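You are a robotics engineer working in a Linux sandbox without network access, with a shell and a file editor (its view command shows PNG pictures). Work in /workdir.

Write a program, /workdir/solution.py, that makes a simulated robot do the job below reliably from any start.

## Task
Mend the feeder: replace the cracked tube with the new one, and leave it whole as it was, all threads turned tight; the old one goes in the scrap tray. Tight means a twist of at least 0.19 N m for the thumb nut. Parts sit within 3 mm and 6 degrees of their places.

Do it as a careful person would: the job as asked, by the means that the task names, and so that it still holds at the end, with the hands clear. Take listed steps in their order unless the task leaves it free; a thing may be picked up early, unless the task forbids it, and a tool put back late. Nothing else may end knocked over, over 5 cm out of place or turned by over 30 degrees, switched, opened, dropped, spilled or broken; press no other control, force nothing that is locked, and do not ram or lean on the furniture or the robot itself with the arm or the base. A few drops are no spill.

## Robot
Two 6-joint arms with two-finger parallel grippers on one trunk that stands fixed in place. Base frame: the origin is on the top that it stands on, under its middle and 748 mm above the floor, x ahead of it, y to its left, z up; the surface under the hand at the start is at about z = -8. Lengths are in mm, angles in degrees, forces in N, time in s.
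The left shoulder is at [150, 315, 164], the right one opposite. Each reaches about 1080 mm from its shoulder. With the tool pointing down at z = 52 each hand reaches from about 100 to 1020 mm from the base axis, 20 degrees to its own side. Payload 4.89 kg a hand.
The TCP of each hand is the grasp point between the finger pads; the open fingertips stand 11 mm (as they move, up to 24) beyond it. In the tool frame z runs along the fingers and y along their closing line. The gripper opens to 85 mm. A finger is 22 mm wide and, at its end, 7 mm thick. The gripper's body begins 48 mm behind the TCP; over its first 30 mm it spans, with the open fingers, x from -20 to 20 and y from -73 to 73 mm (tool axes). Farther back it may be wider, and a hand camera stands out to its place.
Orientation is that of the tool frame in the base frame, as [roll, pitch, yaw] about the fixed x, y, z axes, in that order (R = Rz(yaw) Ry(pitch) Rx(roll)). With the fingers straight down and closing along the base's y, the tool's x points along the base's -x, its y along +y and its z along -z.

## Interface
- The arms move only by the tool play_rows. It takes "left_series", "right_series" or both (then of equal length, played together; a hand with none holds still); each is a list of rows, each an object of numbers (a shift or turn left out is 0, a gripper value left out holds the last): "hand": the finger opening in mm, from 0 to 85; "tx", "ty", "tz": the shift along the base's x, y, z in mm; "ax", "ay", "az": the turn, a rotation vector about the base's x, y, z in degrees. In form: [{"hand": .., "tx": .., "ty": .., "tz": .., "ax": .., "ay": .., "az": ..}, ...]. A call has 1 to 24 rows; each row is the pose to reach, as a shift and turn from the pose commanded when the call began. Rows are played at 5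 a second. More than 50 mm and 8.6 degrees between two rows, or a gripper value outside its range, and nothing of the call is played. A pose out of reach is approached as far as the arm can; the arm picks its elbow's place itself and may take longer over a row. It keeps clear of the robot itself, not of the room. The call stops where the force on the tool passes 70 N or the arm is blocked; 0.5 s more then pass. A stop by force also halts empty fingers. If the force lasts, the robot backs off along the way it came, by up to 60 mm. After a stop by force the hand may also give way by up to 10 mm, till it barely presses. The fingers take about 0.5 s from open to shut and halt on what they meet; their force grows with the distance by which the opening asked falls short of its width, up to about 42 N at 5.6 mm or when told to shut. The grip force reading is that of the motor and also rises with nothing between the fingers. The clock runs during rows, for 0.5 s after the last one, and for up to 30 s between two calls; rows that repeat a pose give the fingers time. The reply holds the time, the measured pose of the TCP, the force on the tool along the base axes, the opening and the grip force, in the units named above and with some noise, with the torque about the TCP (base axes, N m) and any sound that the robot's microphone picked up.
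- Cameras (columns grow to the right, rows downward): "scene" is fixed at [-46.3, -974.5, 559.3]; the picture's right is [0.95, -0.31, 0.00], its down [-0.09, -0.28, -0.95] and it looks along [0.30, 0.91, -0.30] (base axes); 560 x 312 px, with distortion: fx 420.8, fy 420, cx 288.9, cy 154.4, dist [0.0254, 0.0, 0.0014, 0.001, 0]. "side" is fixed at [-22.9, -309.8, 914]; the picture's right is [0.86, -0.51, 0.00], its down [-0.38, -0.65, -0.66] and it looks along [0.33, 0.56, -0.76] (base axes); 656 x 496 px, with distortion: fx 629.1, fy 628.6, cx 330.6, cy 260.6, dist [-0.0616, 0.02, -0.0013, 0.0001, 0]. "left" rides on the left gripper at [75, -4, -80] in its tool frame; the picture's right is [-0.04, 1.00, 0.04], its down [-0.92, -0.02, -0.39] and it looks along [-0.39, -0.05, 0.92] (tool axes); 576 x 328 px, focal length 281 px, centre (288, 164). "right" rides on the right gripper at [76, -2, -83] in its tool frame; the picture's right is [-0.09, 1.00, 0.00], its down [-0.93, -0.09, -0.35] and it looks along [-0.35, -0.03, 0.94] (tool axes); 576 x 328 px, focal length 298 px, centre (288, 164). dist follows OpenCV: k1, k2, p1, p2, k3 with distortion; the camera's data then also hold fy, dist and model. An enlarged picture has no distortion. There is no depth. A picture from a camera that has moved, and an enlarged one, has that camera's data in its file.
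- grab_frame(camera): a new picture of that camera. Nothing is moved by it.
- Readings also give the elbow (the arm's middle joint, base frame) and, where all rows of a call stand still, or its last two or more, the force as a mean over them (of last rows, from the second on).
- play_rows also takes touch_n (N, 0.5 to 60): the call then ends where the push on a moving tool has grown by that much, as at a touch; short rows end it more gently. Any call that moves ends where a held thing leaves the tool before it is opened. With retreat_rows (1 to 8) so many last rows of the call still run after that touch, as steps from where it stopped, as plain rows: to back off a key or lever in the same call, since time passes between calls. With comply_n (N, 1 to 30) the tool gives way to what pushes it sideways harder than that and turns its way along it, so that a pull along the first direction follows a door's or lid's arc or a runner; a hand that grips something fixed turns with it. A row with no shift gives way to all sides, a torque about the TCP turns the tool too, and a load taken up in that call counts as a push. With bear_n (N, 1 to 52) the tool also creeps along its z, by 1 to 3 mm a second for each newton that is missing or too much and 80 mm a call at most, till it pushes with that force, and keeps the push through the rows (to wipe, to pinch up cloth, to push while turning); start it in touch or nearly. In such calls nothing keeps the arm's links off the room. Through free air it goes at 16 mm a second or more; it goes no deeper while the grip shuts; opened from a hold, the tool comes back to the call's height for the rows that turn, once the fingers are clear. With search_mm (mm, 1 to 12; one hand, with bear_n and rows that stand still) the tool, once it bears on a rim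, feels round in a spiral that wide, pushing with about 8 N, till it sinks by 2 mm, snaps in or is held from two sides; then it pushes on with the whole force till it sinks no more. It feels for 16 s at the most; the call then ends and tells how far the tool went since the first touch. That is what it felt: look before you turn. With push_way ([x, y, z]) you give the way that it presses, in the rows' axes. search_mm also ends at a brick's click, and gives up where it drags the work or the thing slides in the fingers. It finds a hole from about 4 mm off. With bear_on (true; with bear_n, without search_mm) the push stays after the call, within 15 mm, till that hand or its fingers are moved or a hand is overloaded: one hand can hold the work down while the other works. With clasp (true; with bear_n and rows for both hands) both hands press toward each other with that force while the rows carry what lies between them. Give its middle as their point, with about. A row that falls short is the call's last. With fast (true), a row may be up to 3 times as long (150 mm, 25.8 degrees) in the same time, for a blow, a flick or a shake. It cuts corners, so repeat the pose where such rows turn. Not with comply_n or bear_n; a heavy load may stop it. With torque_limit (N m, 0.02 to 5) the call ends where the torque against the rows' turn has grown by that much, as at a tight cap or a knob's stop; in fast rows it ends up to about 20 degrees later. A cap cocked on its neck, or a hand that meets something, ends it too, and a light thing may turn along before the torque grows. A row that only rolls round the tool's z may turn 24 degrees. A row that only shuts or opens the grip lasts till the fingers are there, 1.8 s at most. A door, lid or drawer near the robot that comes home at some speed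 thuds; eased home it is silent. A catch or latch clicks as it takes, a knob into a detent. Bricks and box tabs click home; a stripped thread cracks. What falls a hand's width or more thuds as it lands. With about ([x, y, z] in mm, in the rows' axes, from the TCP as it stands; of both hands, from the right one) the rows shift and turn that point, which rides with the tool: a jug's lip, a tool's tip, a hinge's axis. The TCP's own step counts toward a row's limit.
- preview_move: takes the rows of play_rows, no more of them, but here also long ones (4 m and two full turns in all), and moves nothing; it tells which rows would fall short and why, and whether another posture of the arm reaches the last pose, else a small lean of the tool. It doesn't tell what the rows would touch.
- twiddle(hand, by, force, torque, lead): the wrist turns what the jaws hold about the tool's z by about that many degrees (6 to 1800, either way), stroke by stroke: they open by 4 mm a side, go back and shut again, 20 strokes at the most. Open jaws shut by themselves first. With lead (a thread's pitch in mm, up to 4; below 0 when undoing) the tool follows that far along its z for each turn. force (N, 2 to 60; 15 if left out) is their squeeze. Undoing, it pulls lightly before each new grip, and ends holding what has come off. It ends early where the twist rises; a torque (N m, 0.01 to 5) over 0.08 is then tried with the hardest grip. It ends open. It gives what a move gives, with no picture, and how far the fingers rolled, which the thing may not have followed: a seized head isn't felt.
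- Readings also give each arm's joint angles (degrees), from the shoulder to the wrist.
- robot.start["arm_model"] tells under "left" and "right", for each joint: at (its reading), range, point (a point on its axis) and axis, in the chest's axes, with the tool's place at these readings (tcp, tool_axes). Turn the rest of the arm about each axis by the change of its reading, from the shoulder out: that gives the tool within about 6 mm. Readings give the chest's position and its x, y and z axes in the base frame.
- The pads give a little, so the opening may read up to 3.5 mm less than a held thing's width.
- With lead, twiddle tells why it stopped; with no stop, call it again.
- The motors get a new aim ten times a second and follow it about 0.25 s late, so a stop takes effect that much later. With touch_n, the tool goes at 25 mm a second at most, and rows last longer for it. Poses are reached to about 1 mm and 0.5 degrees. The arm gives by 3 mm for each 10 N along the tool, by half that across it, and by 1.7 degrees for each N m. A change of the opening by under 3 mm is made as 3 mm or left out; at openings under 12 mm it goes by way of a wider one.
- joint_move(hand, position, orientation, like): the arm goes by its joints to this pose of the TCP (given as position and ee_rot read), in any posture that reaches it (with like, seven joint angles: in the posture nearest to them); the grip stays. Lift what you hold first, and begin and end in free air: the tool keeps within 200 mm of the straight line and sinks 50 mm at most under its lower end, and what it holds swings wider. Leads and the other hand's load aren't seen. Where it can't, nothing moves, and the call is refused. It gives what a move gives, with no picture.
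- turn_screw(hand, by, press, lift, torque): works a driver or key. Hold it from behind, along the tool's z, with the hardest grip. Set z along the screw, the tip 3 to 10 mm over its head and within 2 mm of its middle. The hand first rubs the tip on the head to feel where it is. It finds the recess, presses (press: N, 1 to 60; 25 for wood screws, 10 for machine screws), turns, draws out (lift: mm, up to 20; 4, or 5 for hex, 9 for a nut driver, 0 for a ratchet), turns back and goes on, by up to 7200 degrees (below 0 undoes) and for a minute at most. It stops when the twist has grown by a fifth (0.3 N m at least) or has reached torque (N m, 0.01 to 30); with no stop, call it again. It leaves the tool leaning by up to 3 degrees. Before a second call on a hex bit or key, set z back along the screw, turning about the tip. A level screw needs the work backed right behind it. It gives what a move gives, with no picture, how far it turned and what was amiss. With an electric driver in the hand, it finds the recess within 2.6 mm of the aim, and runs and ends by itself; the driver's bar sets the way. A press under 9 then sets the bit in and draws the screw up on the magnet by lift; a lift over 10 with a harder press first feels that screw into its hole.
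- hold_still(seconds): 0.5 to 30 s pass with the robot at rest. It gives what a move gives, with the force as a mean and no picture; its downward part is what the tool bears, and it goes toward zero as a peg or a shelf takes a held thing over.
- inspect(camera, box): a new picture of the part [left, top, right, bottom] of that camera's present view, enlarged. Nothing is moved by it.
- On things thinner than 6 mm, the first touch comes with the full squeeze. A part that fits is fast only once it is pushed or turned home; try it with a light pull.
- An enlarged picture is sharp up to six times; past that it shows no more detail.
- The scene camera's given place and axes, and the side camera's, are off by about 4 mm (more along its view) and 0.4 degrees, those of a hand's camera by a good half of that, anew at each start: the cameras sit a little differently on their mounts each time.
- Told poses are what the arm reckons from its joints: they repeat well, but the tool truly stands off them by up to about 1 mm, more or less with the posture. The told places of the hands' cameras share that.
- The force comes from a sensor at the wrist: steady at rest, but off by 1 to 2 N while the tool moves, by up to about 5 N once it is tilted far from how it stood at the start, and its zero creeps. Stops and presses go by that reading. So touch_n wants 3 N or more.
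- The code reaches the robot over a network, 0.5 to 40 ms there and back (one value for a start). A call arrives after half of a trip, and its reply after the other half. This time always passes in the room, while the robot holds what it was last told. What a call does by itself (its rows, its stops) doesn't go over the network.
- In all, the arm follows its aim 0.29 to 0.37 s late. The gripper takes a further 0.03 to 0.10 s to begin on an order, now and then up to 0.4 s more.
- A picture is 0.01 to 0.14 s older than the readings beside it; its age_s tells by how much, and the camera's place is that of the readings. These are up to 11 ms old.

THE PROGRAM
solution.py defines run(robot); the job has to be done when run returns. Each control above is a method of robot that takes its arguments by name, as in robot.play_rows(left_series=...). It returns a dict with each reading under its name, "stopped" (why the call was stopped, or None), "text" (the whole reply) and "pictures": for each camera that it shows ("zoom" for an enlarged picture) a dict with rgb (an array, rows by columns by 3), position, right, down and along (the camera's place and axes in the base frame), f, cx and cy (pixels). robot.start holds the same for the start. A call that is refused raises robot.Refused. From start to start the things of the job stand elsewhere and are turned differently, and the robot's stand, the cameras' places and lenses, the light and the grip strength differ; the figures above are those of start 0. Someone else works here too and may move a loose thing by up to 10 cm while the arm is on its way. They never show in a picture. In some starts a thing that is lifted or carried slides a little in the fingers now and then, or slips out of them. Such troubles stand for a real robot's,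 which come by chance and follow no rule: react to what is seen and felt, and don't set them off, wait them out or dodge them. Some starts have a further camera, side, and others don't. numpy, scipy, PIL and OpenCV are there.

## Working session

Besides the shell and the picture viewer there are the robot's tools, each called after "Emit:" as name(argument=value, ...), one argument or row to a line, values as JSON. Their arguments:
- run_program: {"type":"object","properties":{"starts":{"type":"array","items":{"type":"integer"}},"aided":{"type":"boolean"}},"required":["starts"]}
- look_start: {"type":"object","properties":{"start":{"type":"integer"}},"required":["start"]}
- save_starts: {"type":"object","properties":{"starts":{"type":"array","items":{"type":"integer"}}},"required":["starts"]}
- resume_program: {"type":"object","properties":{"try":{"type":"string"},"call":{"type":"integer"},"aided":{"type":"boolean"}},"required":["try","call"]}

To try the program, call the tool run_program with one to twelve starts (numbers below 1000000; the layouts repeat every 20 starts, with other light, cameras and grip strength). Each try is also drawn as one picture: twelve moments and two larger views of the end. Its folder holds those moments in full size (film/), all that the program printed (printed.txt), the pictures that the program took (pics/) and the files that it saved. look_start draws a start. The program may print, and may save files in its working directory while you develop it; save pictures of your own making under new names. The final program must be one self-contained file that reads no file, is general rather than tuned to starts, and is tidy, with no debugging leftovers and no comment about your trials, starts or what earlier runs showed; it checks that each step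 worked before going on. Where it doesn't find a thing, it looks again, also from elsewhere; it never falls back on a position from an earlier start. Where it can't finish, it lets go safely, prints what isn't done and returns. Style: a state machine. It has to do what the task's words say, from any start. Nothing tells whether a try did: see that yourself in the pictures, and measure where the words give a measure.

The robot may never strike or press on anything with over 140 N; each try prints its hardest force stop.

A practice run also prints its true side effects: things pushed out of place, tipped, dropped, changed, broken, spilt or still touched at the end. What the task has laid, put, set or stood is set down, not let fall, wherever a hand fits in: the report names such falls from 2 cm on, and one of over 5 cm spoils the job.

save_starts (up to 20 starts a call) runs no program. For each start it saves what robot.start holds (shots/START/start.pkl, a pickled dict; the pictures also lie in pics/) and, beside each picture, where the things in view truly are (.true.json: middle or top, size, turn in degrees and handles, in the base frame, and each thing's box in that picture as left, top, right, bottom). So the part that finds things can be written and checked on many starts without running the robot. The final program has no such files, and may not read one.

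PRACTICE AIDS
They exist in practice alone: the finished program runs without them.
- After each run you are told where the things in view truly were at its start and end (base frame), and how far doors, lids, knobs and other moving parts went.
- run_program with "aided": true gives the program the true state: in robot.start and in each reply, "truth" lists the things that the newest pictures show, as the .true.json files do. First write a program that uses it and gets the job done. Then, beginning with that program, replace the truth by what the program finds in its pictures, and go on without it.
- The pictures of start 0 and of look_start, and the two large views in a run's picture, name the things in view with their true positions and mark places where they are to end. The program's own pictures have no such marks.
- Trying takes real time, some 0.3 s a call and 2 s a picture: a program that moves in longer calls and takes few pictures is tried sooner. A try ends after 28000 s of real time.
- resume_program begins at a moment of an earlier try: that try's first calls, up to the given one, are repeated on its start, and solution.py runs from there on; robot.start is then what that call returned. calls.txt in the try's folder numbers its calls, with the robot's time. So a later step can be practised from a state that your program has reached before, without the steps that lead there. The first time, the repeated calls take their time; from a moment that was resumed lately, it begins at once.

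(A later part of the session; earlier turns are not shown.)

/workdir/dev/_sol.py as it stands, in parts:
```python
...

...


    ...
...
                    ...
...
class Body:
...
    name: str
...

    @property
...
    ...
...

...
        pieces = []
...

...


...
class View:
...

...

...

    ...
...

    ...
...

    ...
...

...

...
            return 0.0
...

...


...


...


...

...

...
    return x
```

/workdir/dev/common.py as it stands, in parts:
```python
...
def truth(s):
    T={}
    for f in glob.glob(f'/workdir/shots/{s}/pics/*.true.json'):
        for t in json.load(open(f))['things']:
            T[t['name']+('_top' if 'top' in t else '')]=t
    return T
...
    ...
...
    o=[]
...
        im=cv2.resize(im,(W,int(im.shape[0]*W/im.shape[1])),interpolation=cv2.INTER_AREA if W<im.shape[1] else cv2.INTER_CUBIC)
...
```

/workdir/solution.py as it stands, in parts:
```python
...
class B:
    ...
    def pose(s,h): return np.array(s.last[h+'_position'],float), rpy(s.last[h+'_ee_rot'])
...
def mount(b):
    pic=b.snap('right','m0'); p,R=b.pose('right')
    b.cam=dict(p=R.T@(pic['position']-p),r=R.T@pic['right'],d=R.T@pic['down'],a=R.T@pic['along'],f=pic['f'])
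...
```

```bash
cd /workdir
mkdir -p dev/src; cat > dev/src/a_head.py <<'E'
"""Mend the bird feeder: take it apart, swap the cracked tube and build it up again.

Things are found by fitting their outlines to the edges in the hand cameras' pictures.
A tool pose is (x, y, z, yaw, tilt): the fingers close along a level line, yaw is the heading
of the hand and tilt is how far the fingers lean from straight down toward that heading.
Lengths are in mm, angles in degrees, forces in N and torques in N m.
"""
from dataclasses import dataclass, replace
from functools import cached_property
from itertools import product

import cv2
import numpy as np
from scipy.spatial.transform import Rotation

UP = np.array([0.0, 0.0, 1.0])


class Trouble(Exception):
    """A step did not work out."""


class Slipped(Trouble):
    """The held part has left the fingers."""


# ------------------------------------------------------------------ geometry

def unit(v):
    return v / np.maximum(np.linalg.norm(v, axis=-1, keepdims=True), 1e-9)


def wrap(angle, period=360.0):
    return (angle + period / 2) % period - period / 2


def heading(yaw):
    a = np.radians(yaw)
    return np.stack([np.cos(a), np.sin(a), np.zeros_like(a)], -1)


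def bearing(v):
    return np.degrees(np.arctan2(v[..., 1], v[..., 0]))


def turn(vector):
    """The matrix of a rotation vector."""
    return cv2.Rodrigues(np.radians(np.asarray(vector, float)))[0]


def level_distance(a, b):
    return np.linalg.norm(np.asarray(a)[..., :2] - np.asarray(b)[..., :2], axis=-1)


def grid(*ranges):
    return np.stack(np.meshgrid(*ranges, indexing="ij"), -1).reshape(-1, len(ranges)).astype(float)


def span(half, step):
    n = int(half // step)
    return np.arange(-n, n + 1) * step


def tool_axes(pose):
    """The tool's x, y and z axes as columns, for one pose or an array of them."""
    ahead = heading(pose[..., 3])
    tilt = np.radians(pose[..., 4])[..., None]
    x = -ahead * np.cos(tilt) - UP * np.sin(tilt)
    z = ahead * np.sin(tilt) - UP * np.cos(tilt)
    return np.stack([x, heading(pose[..., 3] + 90), z], -1)


def raised(pose, height):
    return pose + [0, 0, height, 0, 0]


def at_height(pose, z):
    return raised(pose, z - pose[2])


def fingertip(gap):
    """How far the fingertips stand beyond the TCP at this opening."""
    return np.sqrt(57.15 ** 2 - (gap / 2 - 5.5) ** 2) - 32.9


E
cat > dev/src/b_shapes.py <<'E'
# -------------------------------------------------------------------- shapes

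@dataclass(frozen=True)
class Shape:
    """A round part at scale 1, measured along its axis from its foot."""
    walls: tuple        # cone frusta (lower radius, lower z, upper radius, upper z)
    rims: tuple         # circular edges (radius, z)
    radius: float       # the room that it takes
    height: float
    seat: float = 0.0   # height of its foot over the table in the whole feeder
    width: float = 0.0  # diameter where it is gripped
    grip: float = 0.0   # height of the fingers' lowest point in that grip
    tilt: float = 0.0   # lean of the tool that keeps the palm off the rod
    clear: bool = False
    bars: tuple = ()    # level rods along its x (from, to, radius, z)


def tube_shape(height, seat, grip, clear):
    rims = tuple((r, z) for r in (23.7, 21.4) for z in (0.0, height))
    return Shape(((23.7, 0, 23.7, height),), rims, 24, height, seat, 47.4, grip, 45, clear)


SHAPES = {
    "dish": Shape(((71, 0, 71, 5), (25.5, 5, 25.5, 16), (2.9, 21, 2.9, 169)),
                  ((72, 20), (68, 20)), 73, 171),
    "cracked tube": tube_shape(56, 16.4, 27, False),
    "new tube": tube_shape(56, 16.4, 27, True),
    "collar": Shape(((20, 0, 20, 5.5), (25.8, 5.5, 25.8, 15), (20, 15, 20, 20.5)),
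                    ((25.8, 5.5), (25.8, 15), (19, 20.5), (16, 20.5), (19, 0)),
                    60, 20.5, 66.8, 51.6, 3, 45,
                    bars=((27, 59, 3.2, 10.2), (-59, -27, 3.2, 10.2))),
    "short tube": tube_shape(39.2, 81.7, 14, True),
    "ring": Shape(((20, 0, 20, 5.5), (25.8, 5.5, 25.8, 12.8)),
                  ((25.8, 5.5), (25.8, 12.8), (16, 12.8)), 26, 12.8, 115.2, 51.6, 4.5),
    "roof": Shape(((52, 0, 52, 2), (52, 2, 12, 22), (12, 22, 12, 39)),
                  ((52, 0), (52, 2), (12, 38.5), (3.5, 39)), 52, 39, 120.8, 24, 25),
    "nut": Shape(((12, 0, 12, 15),), ((12, 0), (12, 15)), 12, 28, 159.9, 24, 2.5),
}


@dataclass(frozen=True)
class Body:
    """A round part with its foot's place, its axes (as columns) and its scale."""
    name: str
    at: np.ndarray
    axes: np.ndarray
    scale: float

    @property
    def shape(self):
        return SHAPES[self.name]

    @property
    def middle(self):
        return self.point(self.shape.height / 2)

    @property
    def lean(self):
        return np.degrees(np.arccos(np.clip(self.axes[2, 2], -1, 1)))

    def point(self, z):
        return self.at + self.axes[:, 2] * z * self.scale

    def place(self, local):
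        return self.at + self.scale * local @ self.axes.T

    def local(self, points):
        return (points - self.at) @ self.axes / self.scale

    def moved(self, shift=(0, 0, 0), rotation=(0, 0, 0)):
        """The body shifted, and turned about its middle."""
        spin = turn(rotation)
        return replace(self, at=self.middle + spin @ (self.at - self.middle) + shift,
                       axes=spin @ self.axes)

    def outline(self, eye, step):
        """Points and tangents, in its own frame, of the edges that it shows to an eye."""
        eye = self.local(eye)
        pieces = []
        for r, z in self.shape.rims:
            angles = np.linspace(0, 360, int(np.clip(2 * np.pi * r / step, 10, 96)), endpoint=False)
            pieces.append((r * heading(angles) + z * UP, heading(angles + 90)))
        for r0, z0, r1, z1 in self.shape.walls:
            cosine = (r0 + (r1 - r0) * (eye[2] - z0) / (z1 - z0)) / max(np.hypot(*eye[:2]), 1e-6)
            if abs(cosine) < 1 and z1 - z0 > 6:
                for side in (-1, 1):
                    out = heading(bearing(eye) + side * np.degrees(np.arccos(cosine)))
                    pieces.append(line(r0 * out + z0 * UP, r1 * out + z1 * UP, step))
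        for x0, x1, r, z in self.shape.bars:
            out = r * unit(np.cross([1, 0, 0], eye - z * UP))
            pieces += [line(side * out + [x0, 0, z], side * out + [x1, 0, z], step) for side in (-1, 1)]
        return [np.concatenate(column) for column in zip(*pieces)]

    def hides(self, points, eye):
        hidden = np.zeros(len(points), bool)
        if not self.shape.clear:
            start = self.local(points)
            ray = self.local(eye) - start
            for r0, z0, r1, z1 in self.shape.walls:
                hidden |= crosses_frustum(start, ray, r0 - 0.4, z0 + 0.2, r1 - 0.4, z1 - 0.2)
            for x0, x1, r, z in self.shape.bars:
                hidden |= crosses_frustum((start - z * UP)[:, ::-1], ray[:, ::-1], r - 0.4, x0, r - 0.4, x1)
        return hidden


def line(a, b, step):
    n = int(np.clip(np.linalg.norm(b - a) / step, 2, 40))
    return a + np.outer((np.arange(n) + 0.5) / n, b - a), np.tile(unit(b - a), (n, 1))


def crosses_frustum(start, ray, r0, z0, r1, z1):
    """Which of the segments start .. start + ray pass through a frustum on the z axis."""
    rise = np.where(np.abs(ray[:, 2]) < 1e-6, 1e-6, ray[:, 2])
    first, last = np.clip(np.sort([(z0 - start[:, 2]) / rise, (z1 - start[:, 2]) / rise], 0), 0, 1)
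    slope = (r1 - r0) / (z1 - z0)
    radius, growth = r0 + slope * (start[:, 2] - z0), slope * rise
    a = (ray[:, :2] ** 2).sum(1) - growth ** 2
    b = (ray[:, :2] * start[:, :2]).sum(1) - radius * growth
    c = (start[:, :2] ** 2).sum(1) - radius ** 2
    t = np.array([first, last, np.clip(-b / np.maximum(a, 1e-9), first, last)])
    return (last > first) & ((a * t * t + 2 * b * t + c).min(0) < 0)


def crosses_box(start, ray, corner, opposite):
    ray = np.where(np.abs(ray) < 1e-6, 1e-6, ray)
    t = np.sort([(np.array(corner) - start) / ray, (np.array(opposite) - start) / ray], 0)
    return np.maximum(t[0].max(1), 0) < np.minimum(t[1].min(1), 1)


E
cat > dev/src/c_vision.py <<'E'
# -------------------------------------------------------------------- vision

class View:
    """A picture of a hand camera, with the tool's pose and opening when it was taken."""

    def __init__(self, picture, tcp, axes, gap, mount):
        self.picture, self.tcp, self.tool, self.gap = picture, tcp, axes, gap
        self.rgb = np.asarray(picture["rgb"], np.float32) / 255
        self.focal = picture["f"]
        self.centre = np.array([picture["cx"], picture["cy"]]) - 0.5
        self.remount(mount)

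    def remount(self, mount):
        """Correct the camera's told place by a shift and a turn in the tool frame."""
        told = np.array([self.picture[key] for key in ("right", "down", "along")], float)
        self.eye = np.asarray(self.picture["position"], float) + self.tool @ mount[:3]
        self.axes = turn(self.tool @ mount[3:]) @ told.T

    def project(self, points):
        p = (points - self.eye) @ self.axes
        return self.centre + self.focal * p[..., :2] / np.maximum(p[..., 2:], 1.0)

    def inside(self, pixels, border=3):
        return ((pixels > border) & (pixels < np.array(self.rgb.shape[1::-1]) - 1 - border)).all(-1)

    def pixel_size(self, point):
        return max((point - self.eye) @ self.axes[:, 2], 50.0) / self.focal

    @cached_property
    def free(self):
        """1 where the picture shows the room, 0 where it shows the hand's own fingers."""
        mask = np.ones(self.rgb.shape[:2], np.float32)
        tip, half = fingertip(self.gap), self.gap / 2
        boxes = (((-11.5, 11.5), (half, half + 10), (tip - 40, tip + 0.5)),
                 ((-14, 14), (half, half + 22), (tip - 60, tip - 24)),
                 ((-21, 21), (0, half + 42), (-75, tip - 44)))
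        for box, side in product(boxes, (-1, 1)):
            corners = self.project(self.tcp + grid(*box) * [1, side, 1] @ self.tool.T)
            cv2.fillConvexPoly(mask, cv2.convexHull(np.round(corners).astype(np.int32)), 0)
        return cv2.erode(mask, np.ones((5, 5), np.uint8), borderValue=0)

    @cached_property
    def tensor(self):
        """The colour gradient's structure tensor, in units of the picture's grain."""
        image = cv2.GaussianBlur(np.sqrt(self.rgb + 0.02), (0, 0), 0.8)
        gx, gy = cv2.Sobel(image, -1, 1, 0) / 8, cv2.Sobel(image, -1, 0, 1) / 8
        xx, yy, xy = (gx * gx).sum(2), (gy * gy).sum(2), (gx * gy).sum(2)
        grain = max(4 * np.median(xx + yy), 0.004 ** 2)
        return np.dstack([xx - yy, 2 * xy, xx + yy]) / np.float32(grain)

    @cached_property
    def edge_ways(self):
        """Each pixel's doubled edge direction, of length near 1 on a distinct edge."""
        return self.tensor[..., :2] / (self.tensor[..., 2:] + 1) * self.free[..., None]

    def edges_of(self, thing, others=(), step=3.0):
        """The visible part of a thing's outline: points in its frame, pixels and normals."""
        local, tangents = thing.outline(self.eye, step * self.pixel_size(thing.middle))
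        points = thing.place(local)
        pixels = self.project(points)
        along = self.project(thing.place(local + 0.1 * tangents)) - pixels
        shown = self.inside(pixels) & (sample(self.free, pixels) > 0.9)
        for body in (thing, *others):
            shown &= ~body.hides(points, self.eye)
        return local[shown], pixels[shown], unit(along[shown, ::-1] * [1, -1])

    def support(self, thing, others=()):
        """How well the picture's edges bear out a thing's outline, from 0 to 1."""
        _, pixels, normals = self.edges_of(thing, others)
        if len(pixels) < 12:
            return 0.0
        near = pixels[:, None] + normals[:, None] * span(1, 1)[:, None]
        return float((sample(self.edge_ways, near) * doubled(normals)[:, None]).sum(2).max(1).mean())

    def nearest_edges(self, pixels, normals, reach):
        """For outline pixels, the likeliest edge along each normal and its weight."""
        steps = span(reach + 0.5, 0.5)
        tensor = sample(self.tensor, pixels[:, None] + normals[:, None] * steps[:, None])
        across = (tensor[..., :2] * doubled(normals)[:, None]).sum(2)
        strength = np.sqrt(np.maximum(2.5 * across - 1.5 * tensor[..., 2], 0))
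        before, here, after = strength[:, :-2], strength[:, 1:-1], strength[:, 2:]
        merit = ((here >= before) & (here > after)) * here / (here + 2)
        best = (merit * np.exp(-0.7 * (steps[1:-1] / reach) ** 2)).argmax(1)
        pick = np.arange(len(pixels)), best
        bend = np.minimum(before[pick] + after[pick] - 2 * here[pick], -1e-6)
        offset = steps[1:-1][best] + np.clip(0.25 * (before[pick] - after[pick]) / bend, -0.25, 0.25)
        return pixels + normals * offset[:, None], merit[pick]


def doubled(normals):
    x, y = normals[..., 0], normals[..., 1]
    return np.stack([x * x - y * y, 2 * x * y], -1)


def sample(image, pixels):
    """The image's values at an array of pixels, and 0 outside of it."""
    flat = pixels.reshape(-1, 2).astype(np.float32)
    padded = np.zeros((len(flat) // 1024 + 1, 1024, 2), np.float32)
    padded.reshape(-1, 2)[:len(flat)] = flat
    values = cv2.remap(image, padded, None, cv2.INTER_LINEAR).reshape(-1, *image.shape[2:])
    return values[:len(flat)].reshape(pixels.shape[:-1] + image.shape[2:])


def sweep(views, thing, shifts, others=(), blur=1.2):
    """The edge support that a thing gets at each of many shifts."""
    total = np.zeros(len(shifts))
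    for view in views:
        local, pixels, normals = view.edges_of(thing, others, step=4.0)
        if len(local) >= 12:
            ways = cv2.GaussianBlur(view.edge_ways, (0, 0), blur)
            found = sample(ways, view.project(thing.place(local) + shifts[:, None]))
            total += np.einsum("mnk,nk->m", found, doubled(normals)) / len(local)
    return total / len(views)


def fit(views, model, start, spread, others=(), reaches=(4, 2.5, 1.5), prior=None):
    """Fit model(x), a list of things, to the views' edges; x is expected near the prior."""
    x, spread = np.array(start, float), np.array(spread, float)
    prior = x.copy() if prior is None else np.array(prior, float)
    for reach in reaches:
        things, matches = model(x), []
        for view, (index, thing) in product(views, enumerate(things)):
            local, pixels, normals = view.edges_of(thing, [*others, *things[:index], *things[index + 1:]])
            matches.append((view, index, local, normals, *view.nearest_edges(pixels, normals, reach)))
        merit = np.concatenate([match[-1] for match in matches])

        def misses(values):
            placed = model(values)
            return np.concatenate([((view.project(placed[index].place(local)) - found) * normals).sum(1)
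                                   for view, index, local, normals, found, _ in matches])

        miss = misses(x)
        slopes = np.stack([(misses(x + nudge) - miss) * 100 for nudge in np.diag(spread / 100)], 1)
        step = np.zeros(len(x))
        for _ in range(5):
            weight = merit / (1 + ((miss + slopes @ step) / (0.35 * reach)) ** 2) ** 2
            step = -np.linalg.solve(slopes.T * weight @ slopes + np.eye(len(x)),
                                    slopes.T @ (weight * miss) + (x - prior) / spread)
        x = x + step * spread
    return x


E
cat >> dev/common.py <<'E'
import cv2,types,sys
def load_src(upto='z'):
    m=types.ModuleType('sol'); sys.modules['sol']=m
    src=''.join(open(f).read() for f in sorted(glob.glob('/workdir/dev/src/*.py')) if f.split('/')[-1][0]<=upto)
    open('/workdir/dev/_sol.py','w').write(src)
    exec(compile(src,'/workdir/dev/_sol.py','exec'),m.__dict__); return m
def overlay(v,things,k=2,others=(),crop=None,label=''):
    im=cv2.resize((v.rgb*255).astype(np.uint8),None,fx=k,fy=k,interpolation=cv2.INTER_CUBIC)[...,::-1].copy()
    allp=[]
    for i,t in enumerate(things):
        _,px,_=v.edges_of(t,[*others,*things[:i],*things[i+1:]],step=4)
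        for p in px: cv2.circle(im,tuple(np.round(((p+.5)*k-.5)*16).astype(int)),12,(255,0,255),-1,cv2.LINE_AA,4)
        allp+=list(px)
    if crop and allp:
        a=np.array(allp); c=(a.min(0)+a.max(0))/2*k; h=(a.max(0)-a.min(0)).max()*k/2+crop
        im=cv2.getRectSubPix(im,(int(2*h),int(2*h)),tuple(map(float,c)))
    im=im[::-1,::-1].copy()
    return im,label
def sheet(ims,cols,W,out='/workdir/dev/t.png'):
    o=[]
    for im,lab in ims:
        im=cv2.resize(im,(W,int(im.shape[0]*W/im.shape[1])),interpolation=cv2.INTER_AREA if W<im.shape[1] else cv2.INTER_CUBIC)
        cv2.putText(im,lab,(3,14),0,0.45,(0,0,0),3);cv2.putText(im,lab,(3,14),0,0.45,(0,255,255),1); o.append(im)
    H=max(i.shape[0] for i in o)
    o=[np.vstack([i,np.zeros((H-i.shape[0],W,3),np.uint8)]) for i in o]
    while len(o)%cols: o.append(np.zeros((H,W,3),np.uint8))
    cv2.imwrite(out,np.vstack([np.hstack(o[i:i+cols]) for i in range(0,len(o),cols)]))
E
cat > dev/g1.py <<'E'
from common import *
import time
S=load_src(); np.set_printoptions(precision=2,suppress=True,linewidth=150)
def V(s,n,m=np.zeros(6)):
    d=pickle.load(open(f'/workdir/runs/007_start{s}/{n}.pkl','rb')); return S.View(d['pic'],d['p'],d['R'],d['gap'],m)
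ORD=['dish','cracked tube','collar','short tube','ring','roof','nut']
def cal(s):
    T=truth(s); X,Y=T['feeder dish']['centre'][:2]; z0=T['feeder dish']['foot_top_z'][0]; sc=T['feeder dish']['size'][2]/171
    vs=[V(s,f'a{i}') for i in range(5)]
    def stack(x,names=ORD,yaw=T['perch collar']['yaw']): return [S.Body(n,np.array([x[0],x[1],x[2]+S.SHAPES[n].seat*x[3]]),S.turn([0,0,yaw]),x[3]) for n in names]
    def model(x):
        for v in vs: v.remount(x[4:])
        return stack(x)
    t=time.time()
    x=S.fit(vs,model,[X,Y,z0,sc,0,0,0,0,0,0],[10,10,10,.1,2,2,3,.3,.3,.3],reaches=(8,6,4,2.5,1.5))
    print(s,x,[X,Y,z0,sc],time.time()-t)
    model(x)
    return x,vs,stack
if __name__=='__main__':
    ims=[]
    for s in (12,6,9):
        x,vs,stack=cal(s)
        if s==12:
            ims+=[overlay(vs[i],stack(x),3,crop=20) for i in (1,4)]
            ims+=[overlay(V(s,n,x[4:]),stack(x,ORD[:k],-79),3,crop=20) for n,k in (('r_',5),('s_',4),('c2',3),('c0',3))]
    sheet(ims,3,640)
E
cd dev; python3 g1.py
```

```text
12 [303.   -13.41  -1.78   1.02   0.77  -1.99   0.48   0.11  -0.1    0.27] [303.0, -14.0, -2.0, 1.0175438596491229] 0.33864903450012207
6 [306.51  53.7   -1.04   1.15   0.7   -1.09   3.41   0.12   0.05   0.08] [305.0, 54.0, -2.0, 1.1461988304093567] 0.3298218250274658
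9 [272.97 -60.06  -7.04   1.     2.18  -1.48   2.55  -0.11  -0.16  -0.32] [272.0, -60.0, -7.0, 0.9941520467836257] 0.3095664978027344
```

View /workdir/dev/t.png

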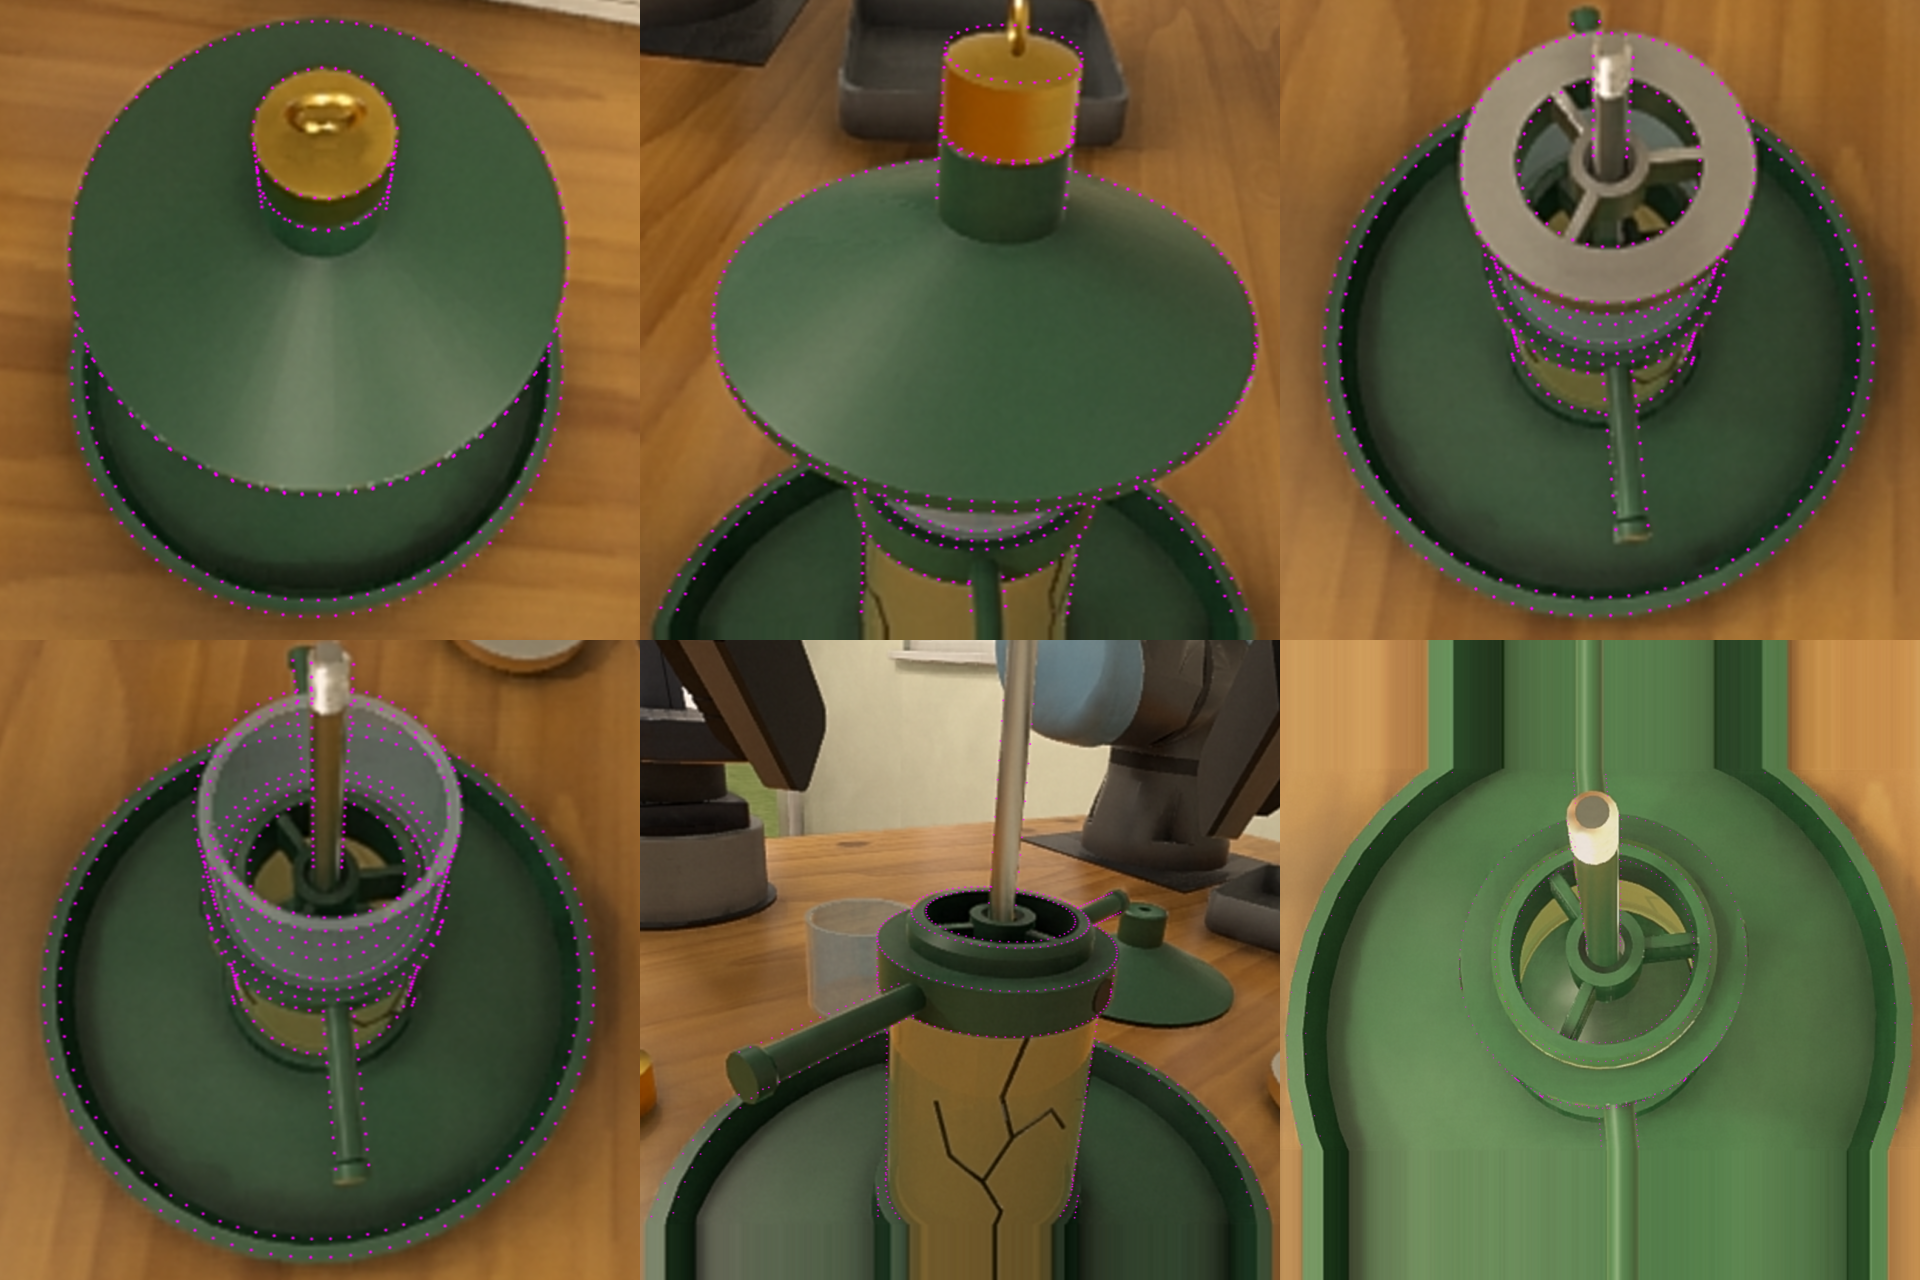

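```bash
cd /workdir/dev; cat > g2.py <<'E'
from g1 import *
from dataclasses import replace
obs={n:[] for n in ORD}
for s in (12,6,9):
    x,vs,stack=cal(s)
    if s==12:
        v=V(s,'c0',x[4:]); print(v.free.mean(),v.focal,v.centre,v.eye); 
        st=stack(x,ORD[:3]); l,_=st[0].outline(v.eye,3); print([b.hides(st[0].place(l),v.eye).mean() for b in st])
    for v in vs:
        st=stack(x)
        for i,b in enumerate(st):
            if b.name in('dish','roof','nut'): obs[b.name].append((v,b,st[:i]+st[i+1:]))
    for ns,k in ((['n1'],6),(['r_','r0'],5),(['s_','s0'],4),(['c0','c1','c2'],3),(['c4'],2)):
        d=pickle.load(open(f'/workdir/runs/007_start{s}/{ns[0]}.pkl','rb'))
        yaw=[t['yaw'] for t in d['truth'] if t['name']=='feeder dish'][0]
        vv=[V(s,n,x[4:]) for n in ns]
        st0=stack(x,ORD[:k],yaw)
        m=lambda y:[b.moved([y[0]+y[2+2*i],y[1]+y[3+2*i],0]) for i,b in enumerate(st0)]
        y=S.fit(vv,m,np.zeros(2+2*k),[2,2]+[.5]*(2*k)); st=m(y)
        for v in vv:
            for i,b in enumerate(st):
                if i==0 or i>=k-1 or k==3: obs[b.name].append((v,b,st[:i]+st[i+1:]))
    for n,name in (('p0','nut'),('p1','roof'),('p2','ring'),('p3','short tube')):
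        if s==6 and name=='roof': continue
        v=V(s,n,x[4:]); vv=[v]+[V(s,q,x[4:]) for q in ('c4',) if s==12 and name!='nut']
        b0=S.Body(name,np.r_[v.tcp[:2],x[2]],np.eye(3),x[3]); m=lambda y:[b0.moved([y[0],y[1],0])]
        y=S.fit(vv,m,[0,0],[2,2]); print(s,name,y,v.support(m(y)[0]))
        obs[name]+=[(v,m(y)[0],[]) for v in vv]
extra={'dish':[(25.5,16),(25.5,5),(68,5),(19,21.5),(2,171),(70,0)],'collar':[(6.3,20.5),(4,20.5),(20,15)],'ring':[(6.3,12.8),(4.2,12.8),(16,0)],'roof':[(12,22),(11,39)]}
def est(name,r,z):
    sh=S.SHAPES[name]
    for reach in (3,2,1.5,1.5):
        A=[];B=[];W=[]
        for v,b,oth in obs[name]:
            S.SHAPES['tmp']=replace(sh,walls=(),bars=(),rims=((r,z),)); t=replace(b,name='tmp')
            S.SHAPES['occ']=replace(sh,walls=tuple((a-.5,c+.6,d-.5,e-.6) for a,c,d,e in sh.walls))
            l,px,nr=v.edges_of(t,oth+[replace(b,name='occ')])
            if not len(l): continue
            f,w=v.nearest_edges(px,nr,reach)
            d=lambda dl:((v.project(t.place(l+dl*.1))-px)*nr).sum(1)*10
            A.append(np.c_[d(S.unit(l*[1,1,0])),d(S.UP)]); B.append(((f-px)*nr).sum(1)); W.append(w)
        if not A: return None
        A,B,W=map(np.concatenate,(A,B,W)); y=np.zeros(2)
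        for _ in range(5):
            w=W/(1+((B-A@y)/(.35*reach))**2)**2; H=A.T*w@A+np.eye(2)*.5; y=np.linalg.solve(H,A.T@(w*B))
        r,z=r+y[0],z+y[1]
    return np.array([r,z]),np.sqrt(np.diag(np.linalg.inv(H))),len(B),round(w.mean(),2)
for name in ORD:
    for r,z in list(S.SHAPES[name].rims)+extra.get(name,[]): print(name,(r,z),est(name,r,z))
E
python3 g2.py
```

```text
12 [303.   -13.41  -1.78   1.02   0.77  -1.99   0.48   0.11  -0.1    0.27] [303.0, -14.0, -2.0, 1.0175438596491229] 0.3362555503845215
0.9809451 923.1 [207.6 413.1] [309.19 -47.47 287.01]
[np.float64(0.0), np.float64(0.10071942446043165), np.float64(0.1366906474820144)]
12 nut [1.45 0.96] 0.8929753411059179
12 roof [0.38 2.3 ] 0.9105504149311052
12 ring [-0.02  0.77] 0.9474343883033935
12 short tube [-0.24  1.4 ] 0.8526138181033281
6 [306.51  53.7   -1.04   1.15   0.7   -1.09   3.41   0.12   0.05   0.08] [305.0, 54.0, -2.0, 1.1461988304093567] 0.3377227783203125
6 nut [-0.02 -0.9 ] 0.791029416235313
6 ring [-0.2  -1.11] 0.9470843716762941
6 short tube [-0.33  1.19] 0.8229502402879193
9 [272.97 -60.06  -7.04   1.     2.18  -1.48   2.55  -0.11  -0.16  -0.32] [272.0, -60.0, -7.0, 0.9941520467836257] 0.3379020690917969
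9 nut [ 1.24 -0.35] 0.8607719879866521
9 roof [0.28 0.19] 0.8493306618144597
9 ring [-0.58 -0.81] 0.32595157721425894
9 short tube [-0.31  0.53] 0.7215259479172239
dish (72, 20) (array([72.01, 20.58]), array([0.03, 0.11]), 2165, np.float64(0.38))
dish (68, 20) (array([68.12, 20.86]), array([0.03, 0.11]), 2120, np.float64(0.49))
dish (25.5, 16) (array([25.49, 15.83]), array([0.04, 0.2 ]), 676, np.float64(0.27))
dish (25.5, 5) (array([25.27,  5.11]), array([0.06, 0.42]), 577, np.float64(0.17))
dish (68, 5) (array([67.87,  5.3 ]), array([0.05, 0.19]), 2077, np.float64(0.17))
dish (19, 21.5) None
dish (2, 171) (array([  1.81, 170.41]), array([0.04, 0.1 ]), 192, np.float64(0.2))
dish (70, 0) None
cracked tube (23.7, 0.0) (array([23.61, -0.08]), array([0.08, 0.21]), 104, np.float64(0.38))
cracked tube (23.7, 56) (array([23.5 , 56.22]), array([0.1 , 0.15]), 130, np.float64(0.33))
cracked tube (21.4, 0.0) None
cracked tube (21.4, 56) (array([21.2 , 55.35]), array([0.12, 0.17]), 111, np.float64(0.27))
collar (25.8, 5.5) (array([25.64,  5.38]), array([0.05, 0.09]), 296, np.float64(0.24))
collar (25.8, 15) (array([25.84, 14.74]), array([0.03, 0.06]), 639, np.float64(0.21))
collar (19, 20.5) (array([18.79, 20.04]), array([0.04, 0.06]), 660, np.float64(0.11))
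collar (16, 20.5) (array([16.38, 20.41]), array([0.03, 0.05]), 608, np.float64(0.28))
collar (19, 0) None
collar (6.3, 20.5) (array([ 6.87, 20.25]), array([0.04, 0.08]), 296, np.float64(0.21))
collar (4, 20.5) (array([ 4.46, 20.5 ]), array([0.05, 0.16]), 176, np.float64(0.19))
collar (20, 15) (array([19.82, 14.54]), array([0.04, 0.08]), 354, np.float64(0.22))
short tube (23.7, 0.0) (array([23.47,  0.56]), array([0.14, 0.48]), 283, np.float64(0.14))
short tube (23.7, 39.2) (array([23.33, 38.65]), array([0.04, 0.09]), 583, np.float64(0.29))
short tube (21.4, 0.0) (array([21.48, -1.31]), array([0.14, 0.27]), 259, np.float64(0.17))
short tube (21.4, 39.2) (array([20.87, 37.91]), array([0.04, 0.1 ]), 587, np.float64(0.26))
ring (25.8, 5.5) (array([25.85,  5.84]), array([0.1 , 0.29]), 374, np.float64(0.27))
ring (25.8, 12.8) (array([26.  , 13.26]), array([0.03, 0.08]), 635, np.float64(0.44))
ring (16, 12.8) (array([16.46, 13.17]), array([0.04, 0.09]), 524, np.float64(0.34))
ring (6.3, 12.8) (array([ 7.11, 13.35]), array([0.07, 0.14]), 219, np.float64(0.27))
ring (4.2, 12.8) (array([ 4.73, 13.29]), array([0.09, 0.19]), 135, np.float64(0.27))
ring (16, 0) None
roof (52, 0) (array([52.05,  1.23]), array([0.04, 0.17]), 1363, np.float64(0.36))
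roof (52, 2) (array([51.94,  2.16]), array([0.03, 0.07]), 1867, np.float64(0.44))
roof (12, 38.5) (array([12.13, 38.2 ]), array([0.07, 0.14]), 487, np.float64(0.21))
roof (3.5, 39) (array([ 3.17, 38.68]), array([0.13, 0.31]), 53, np.float64(0.47))
roof (12, 22) (array([11.78, 21.47]), array([0.08, 0.18]), 387, np.float64(0.38))
roof (11, 39) (array([10.91, 38.51]), array([0.09, 0.2 ]), 234, np.float64(0.2))
nut (12, 0) (array([11.17, -0.63]), array([0.29, 0.88]), 61, np.float64(0.4))
nut (12, 15) (array([12.02, 13.78]), array([0.04, 0.11]), 665, np.float64(0.41))
```

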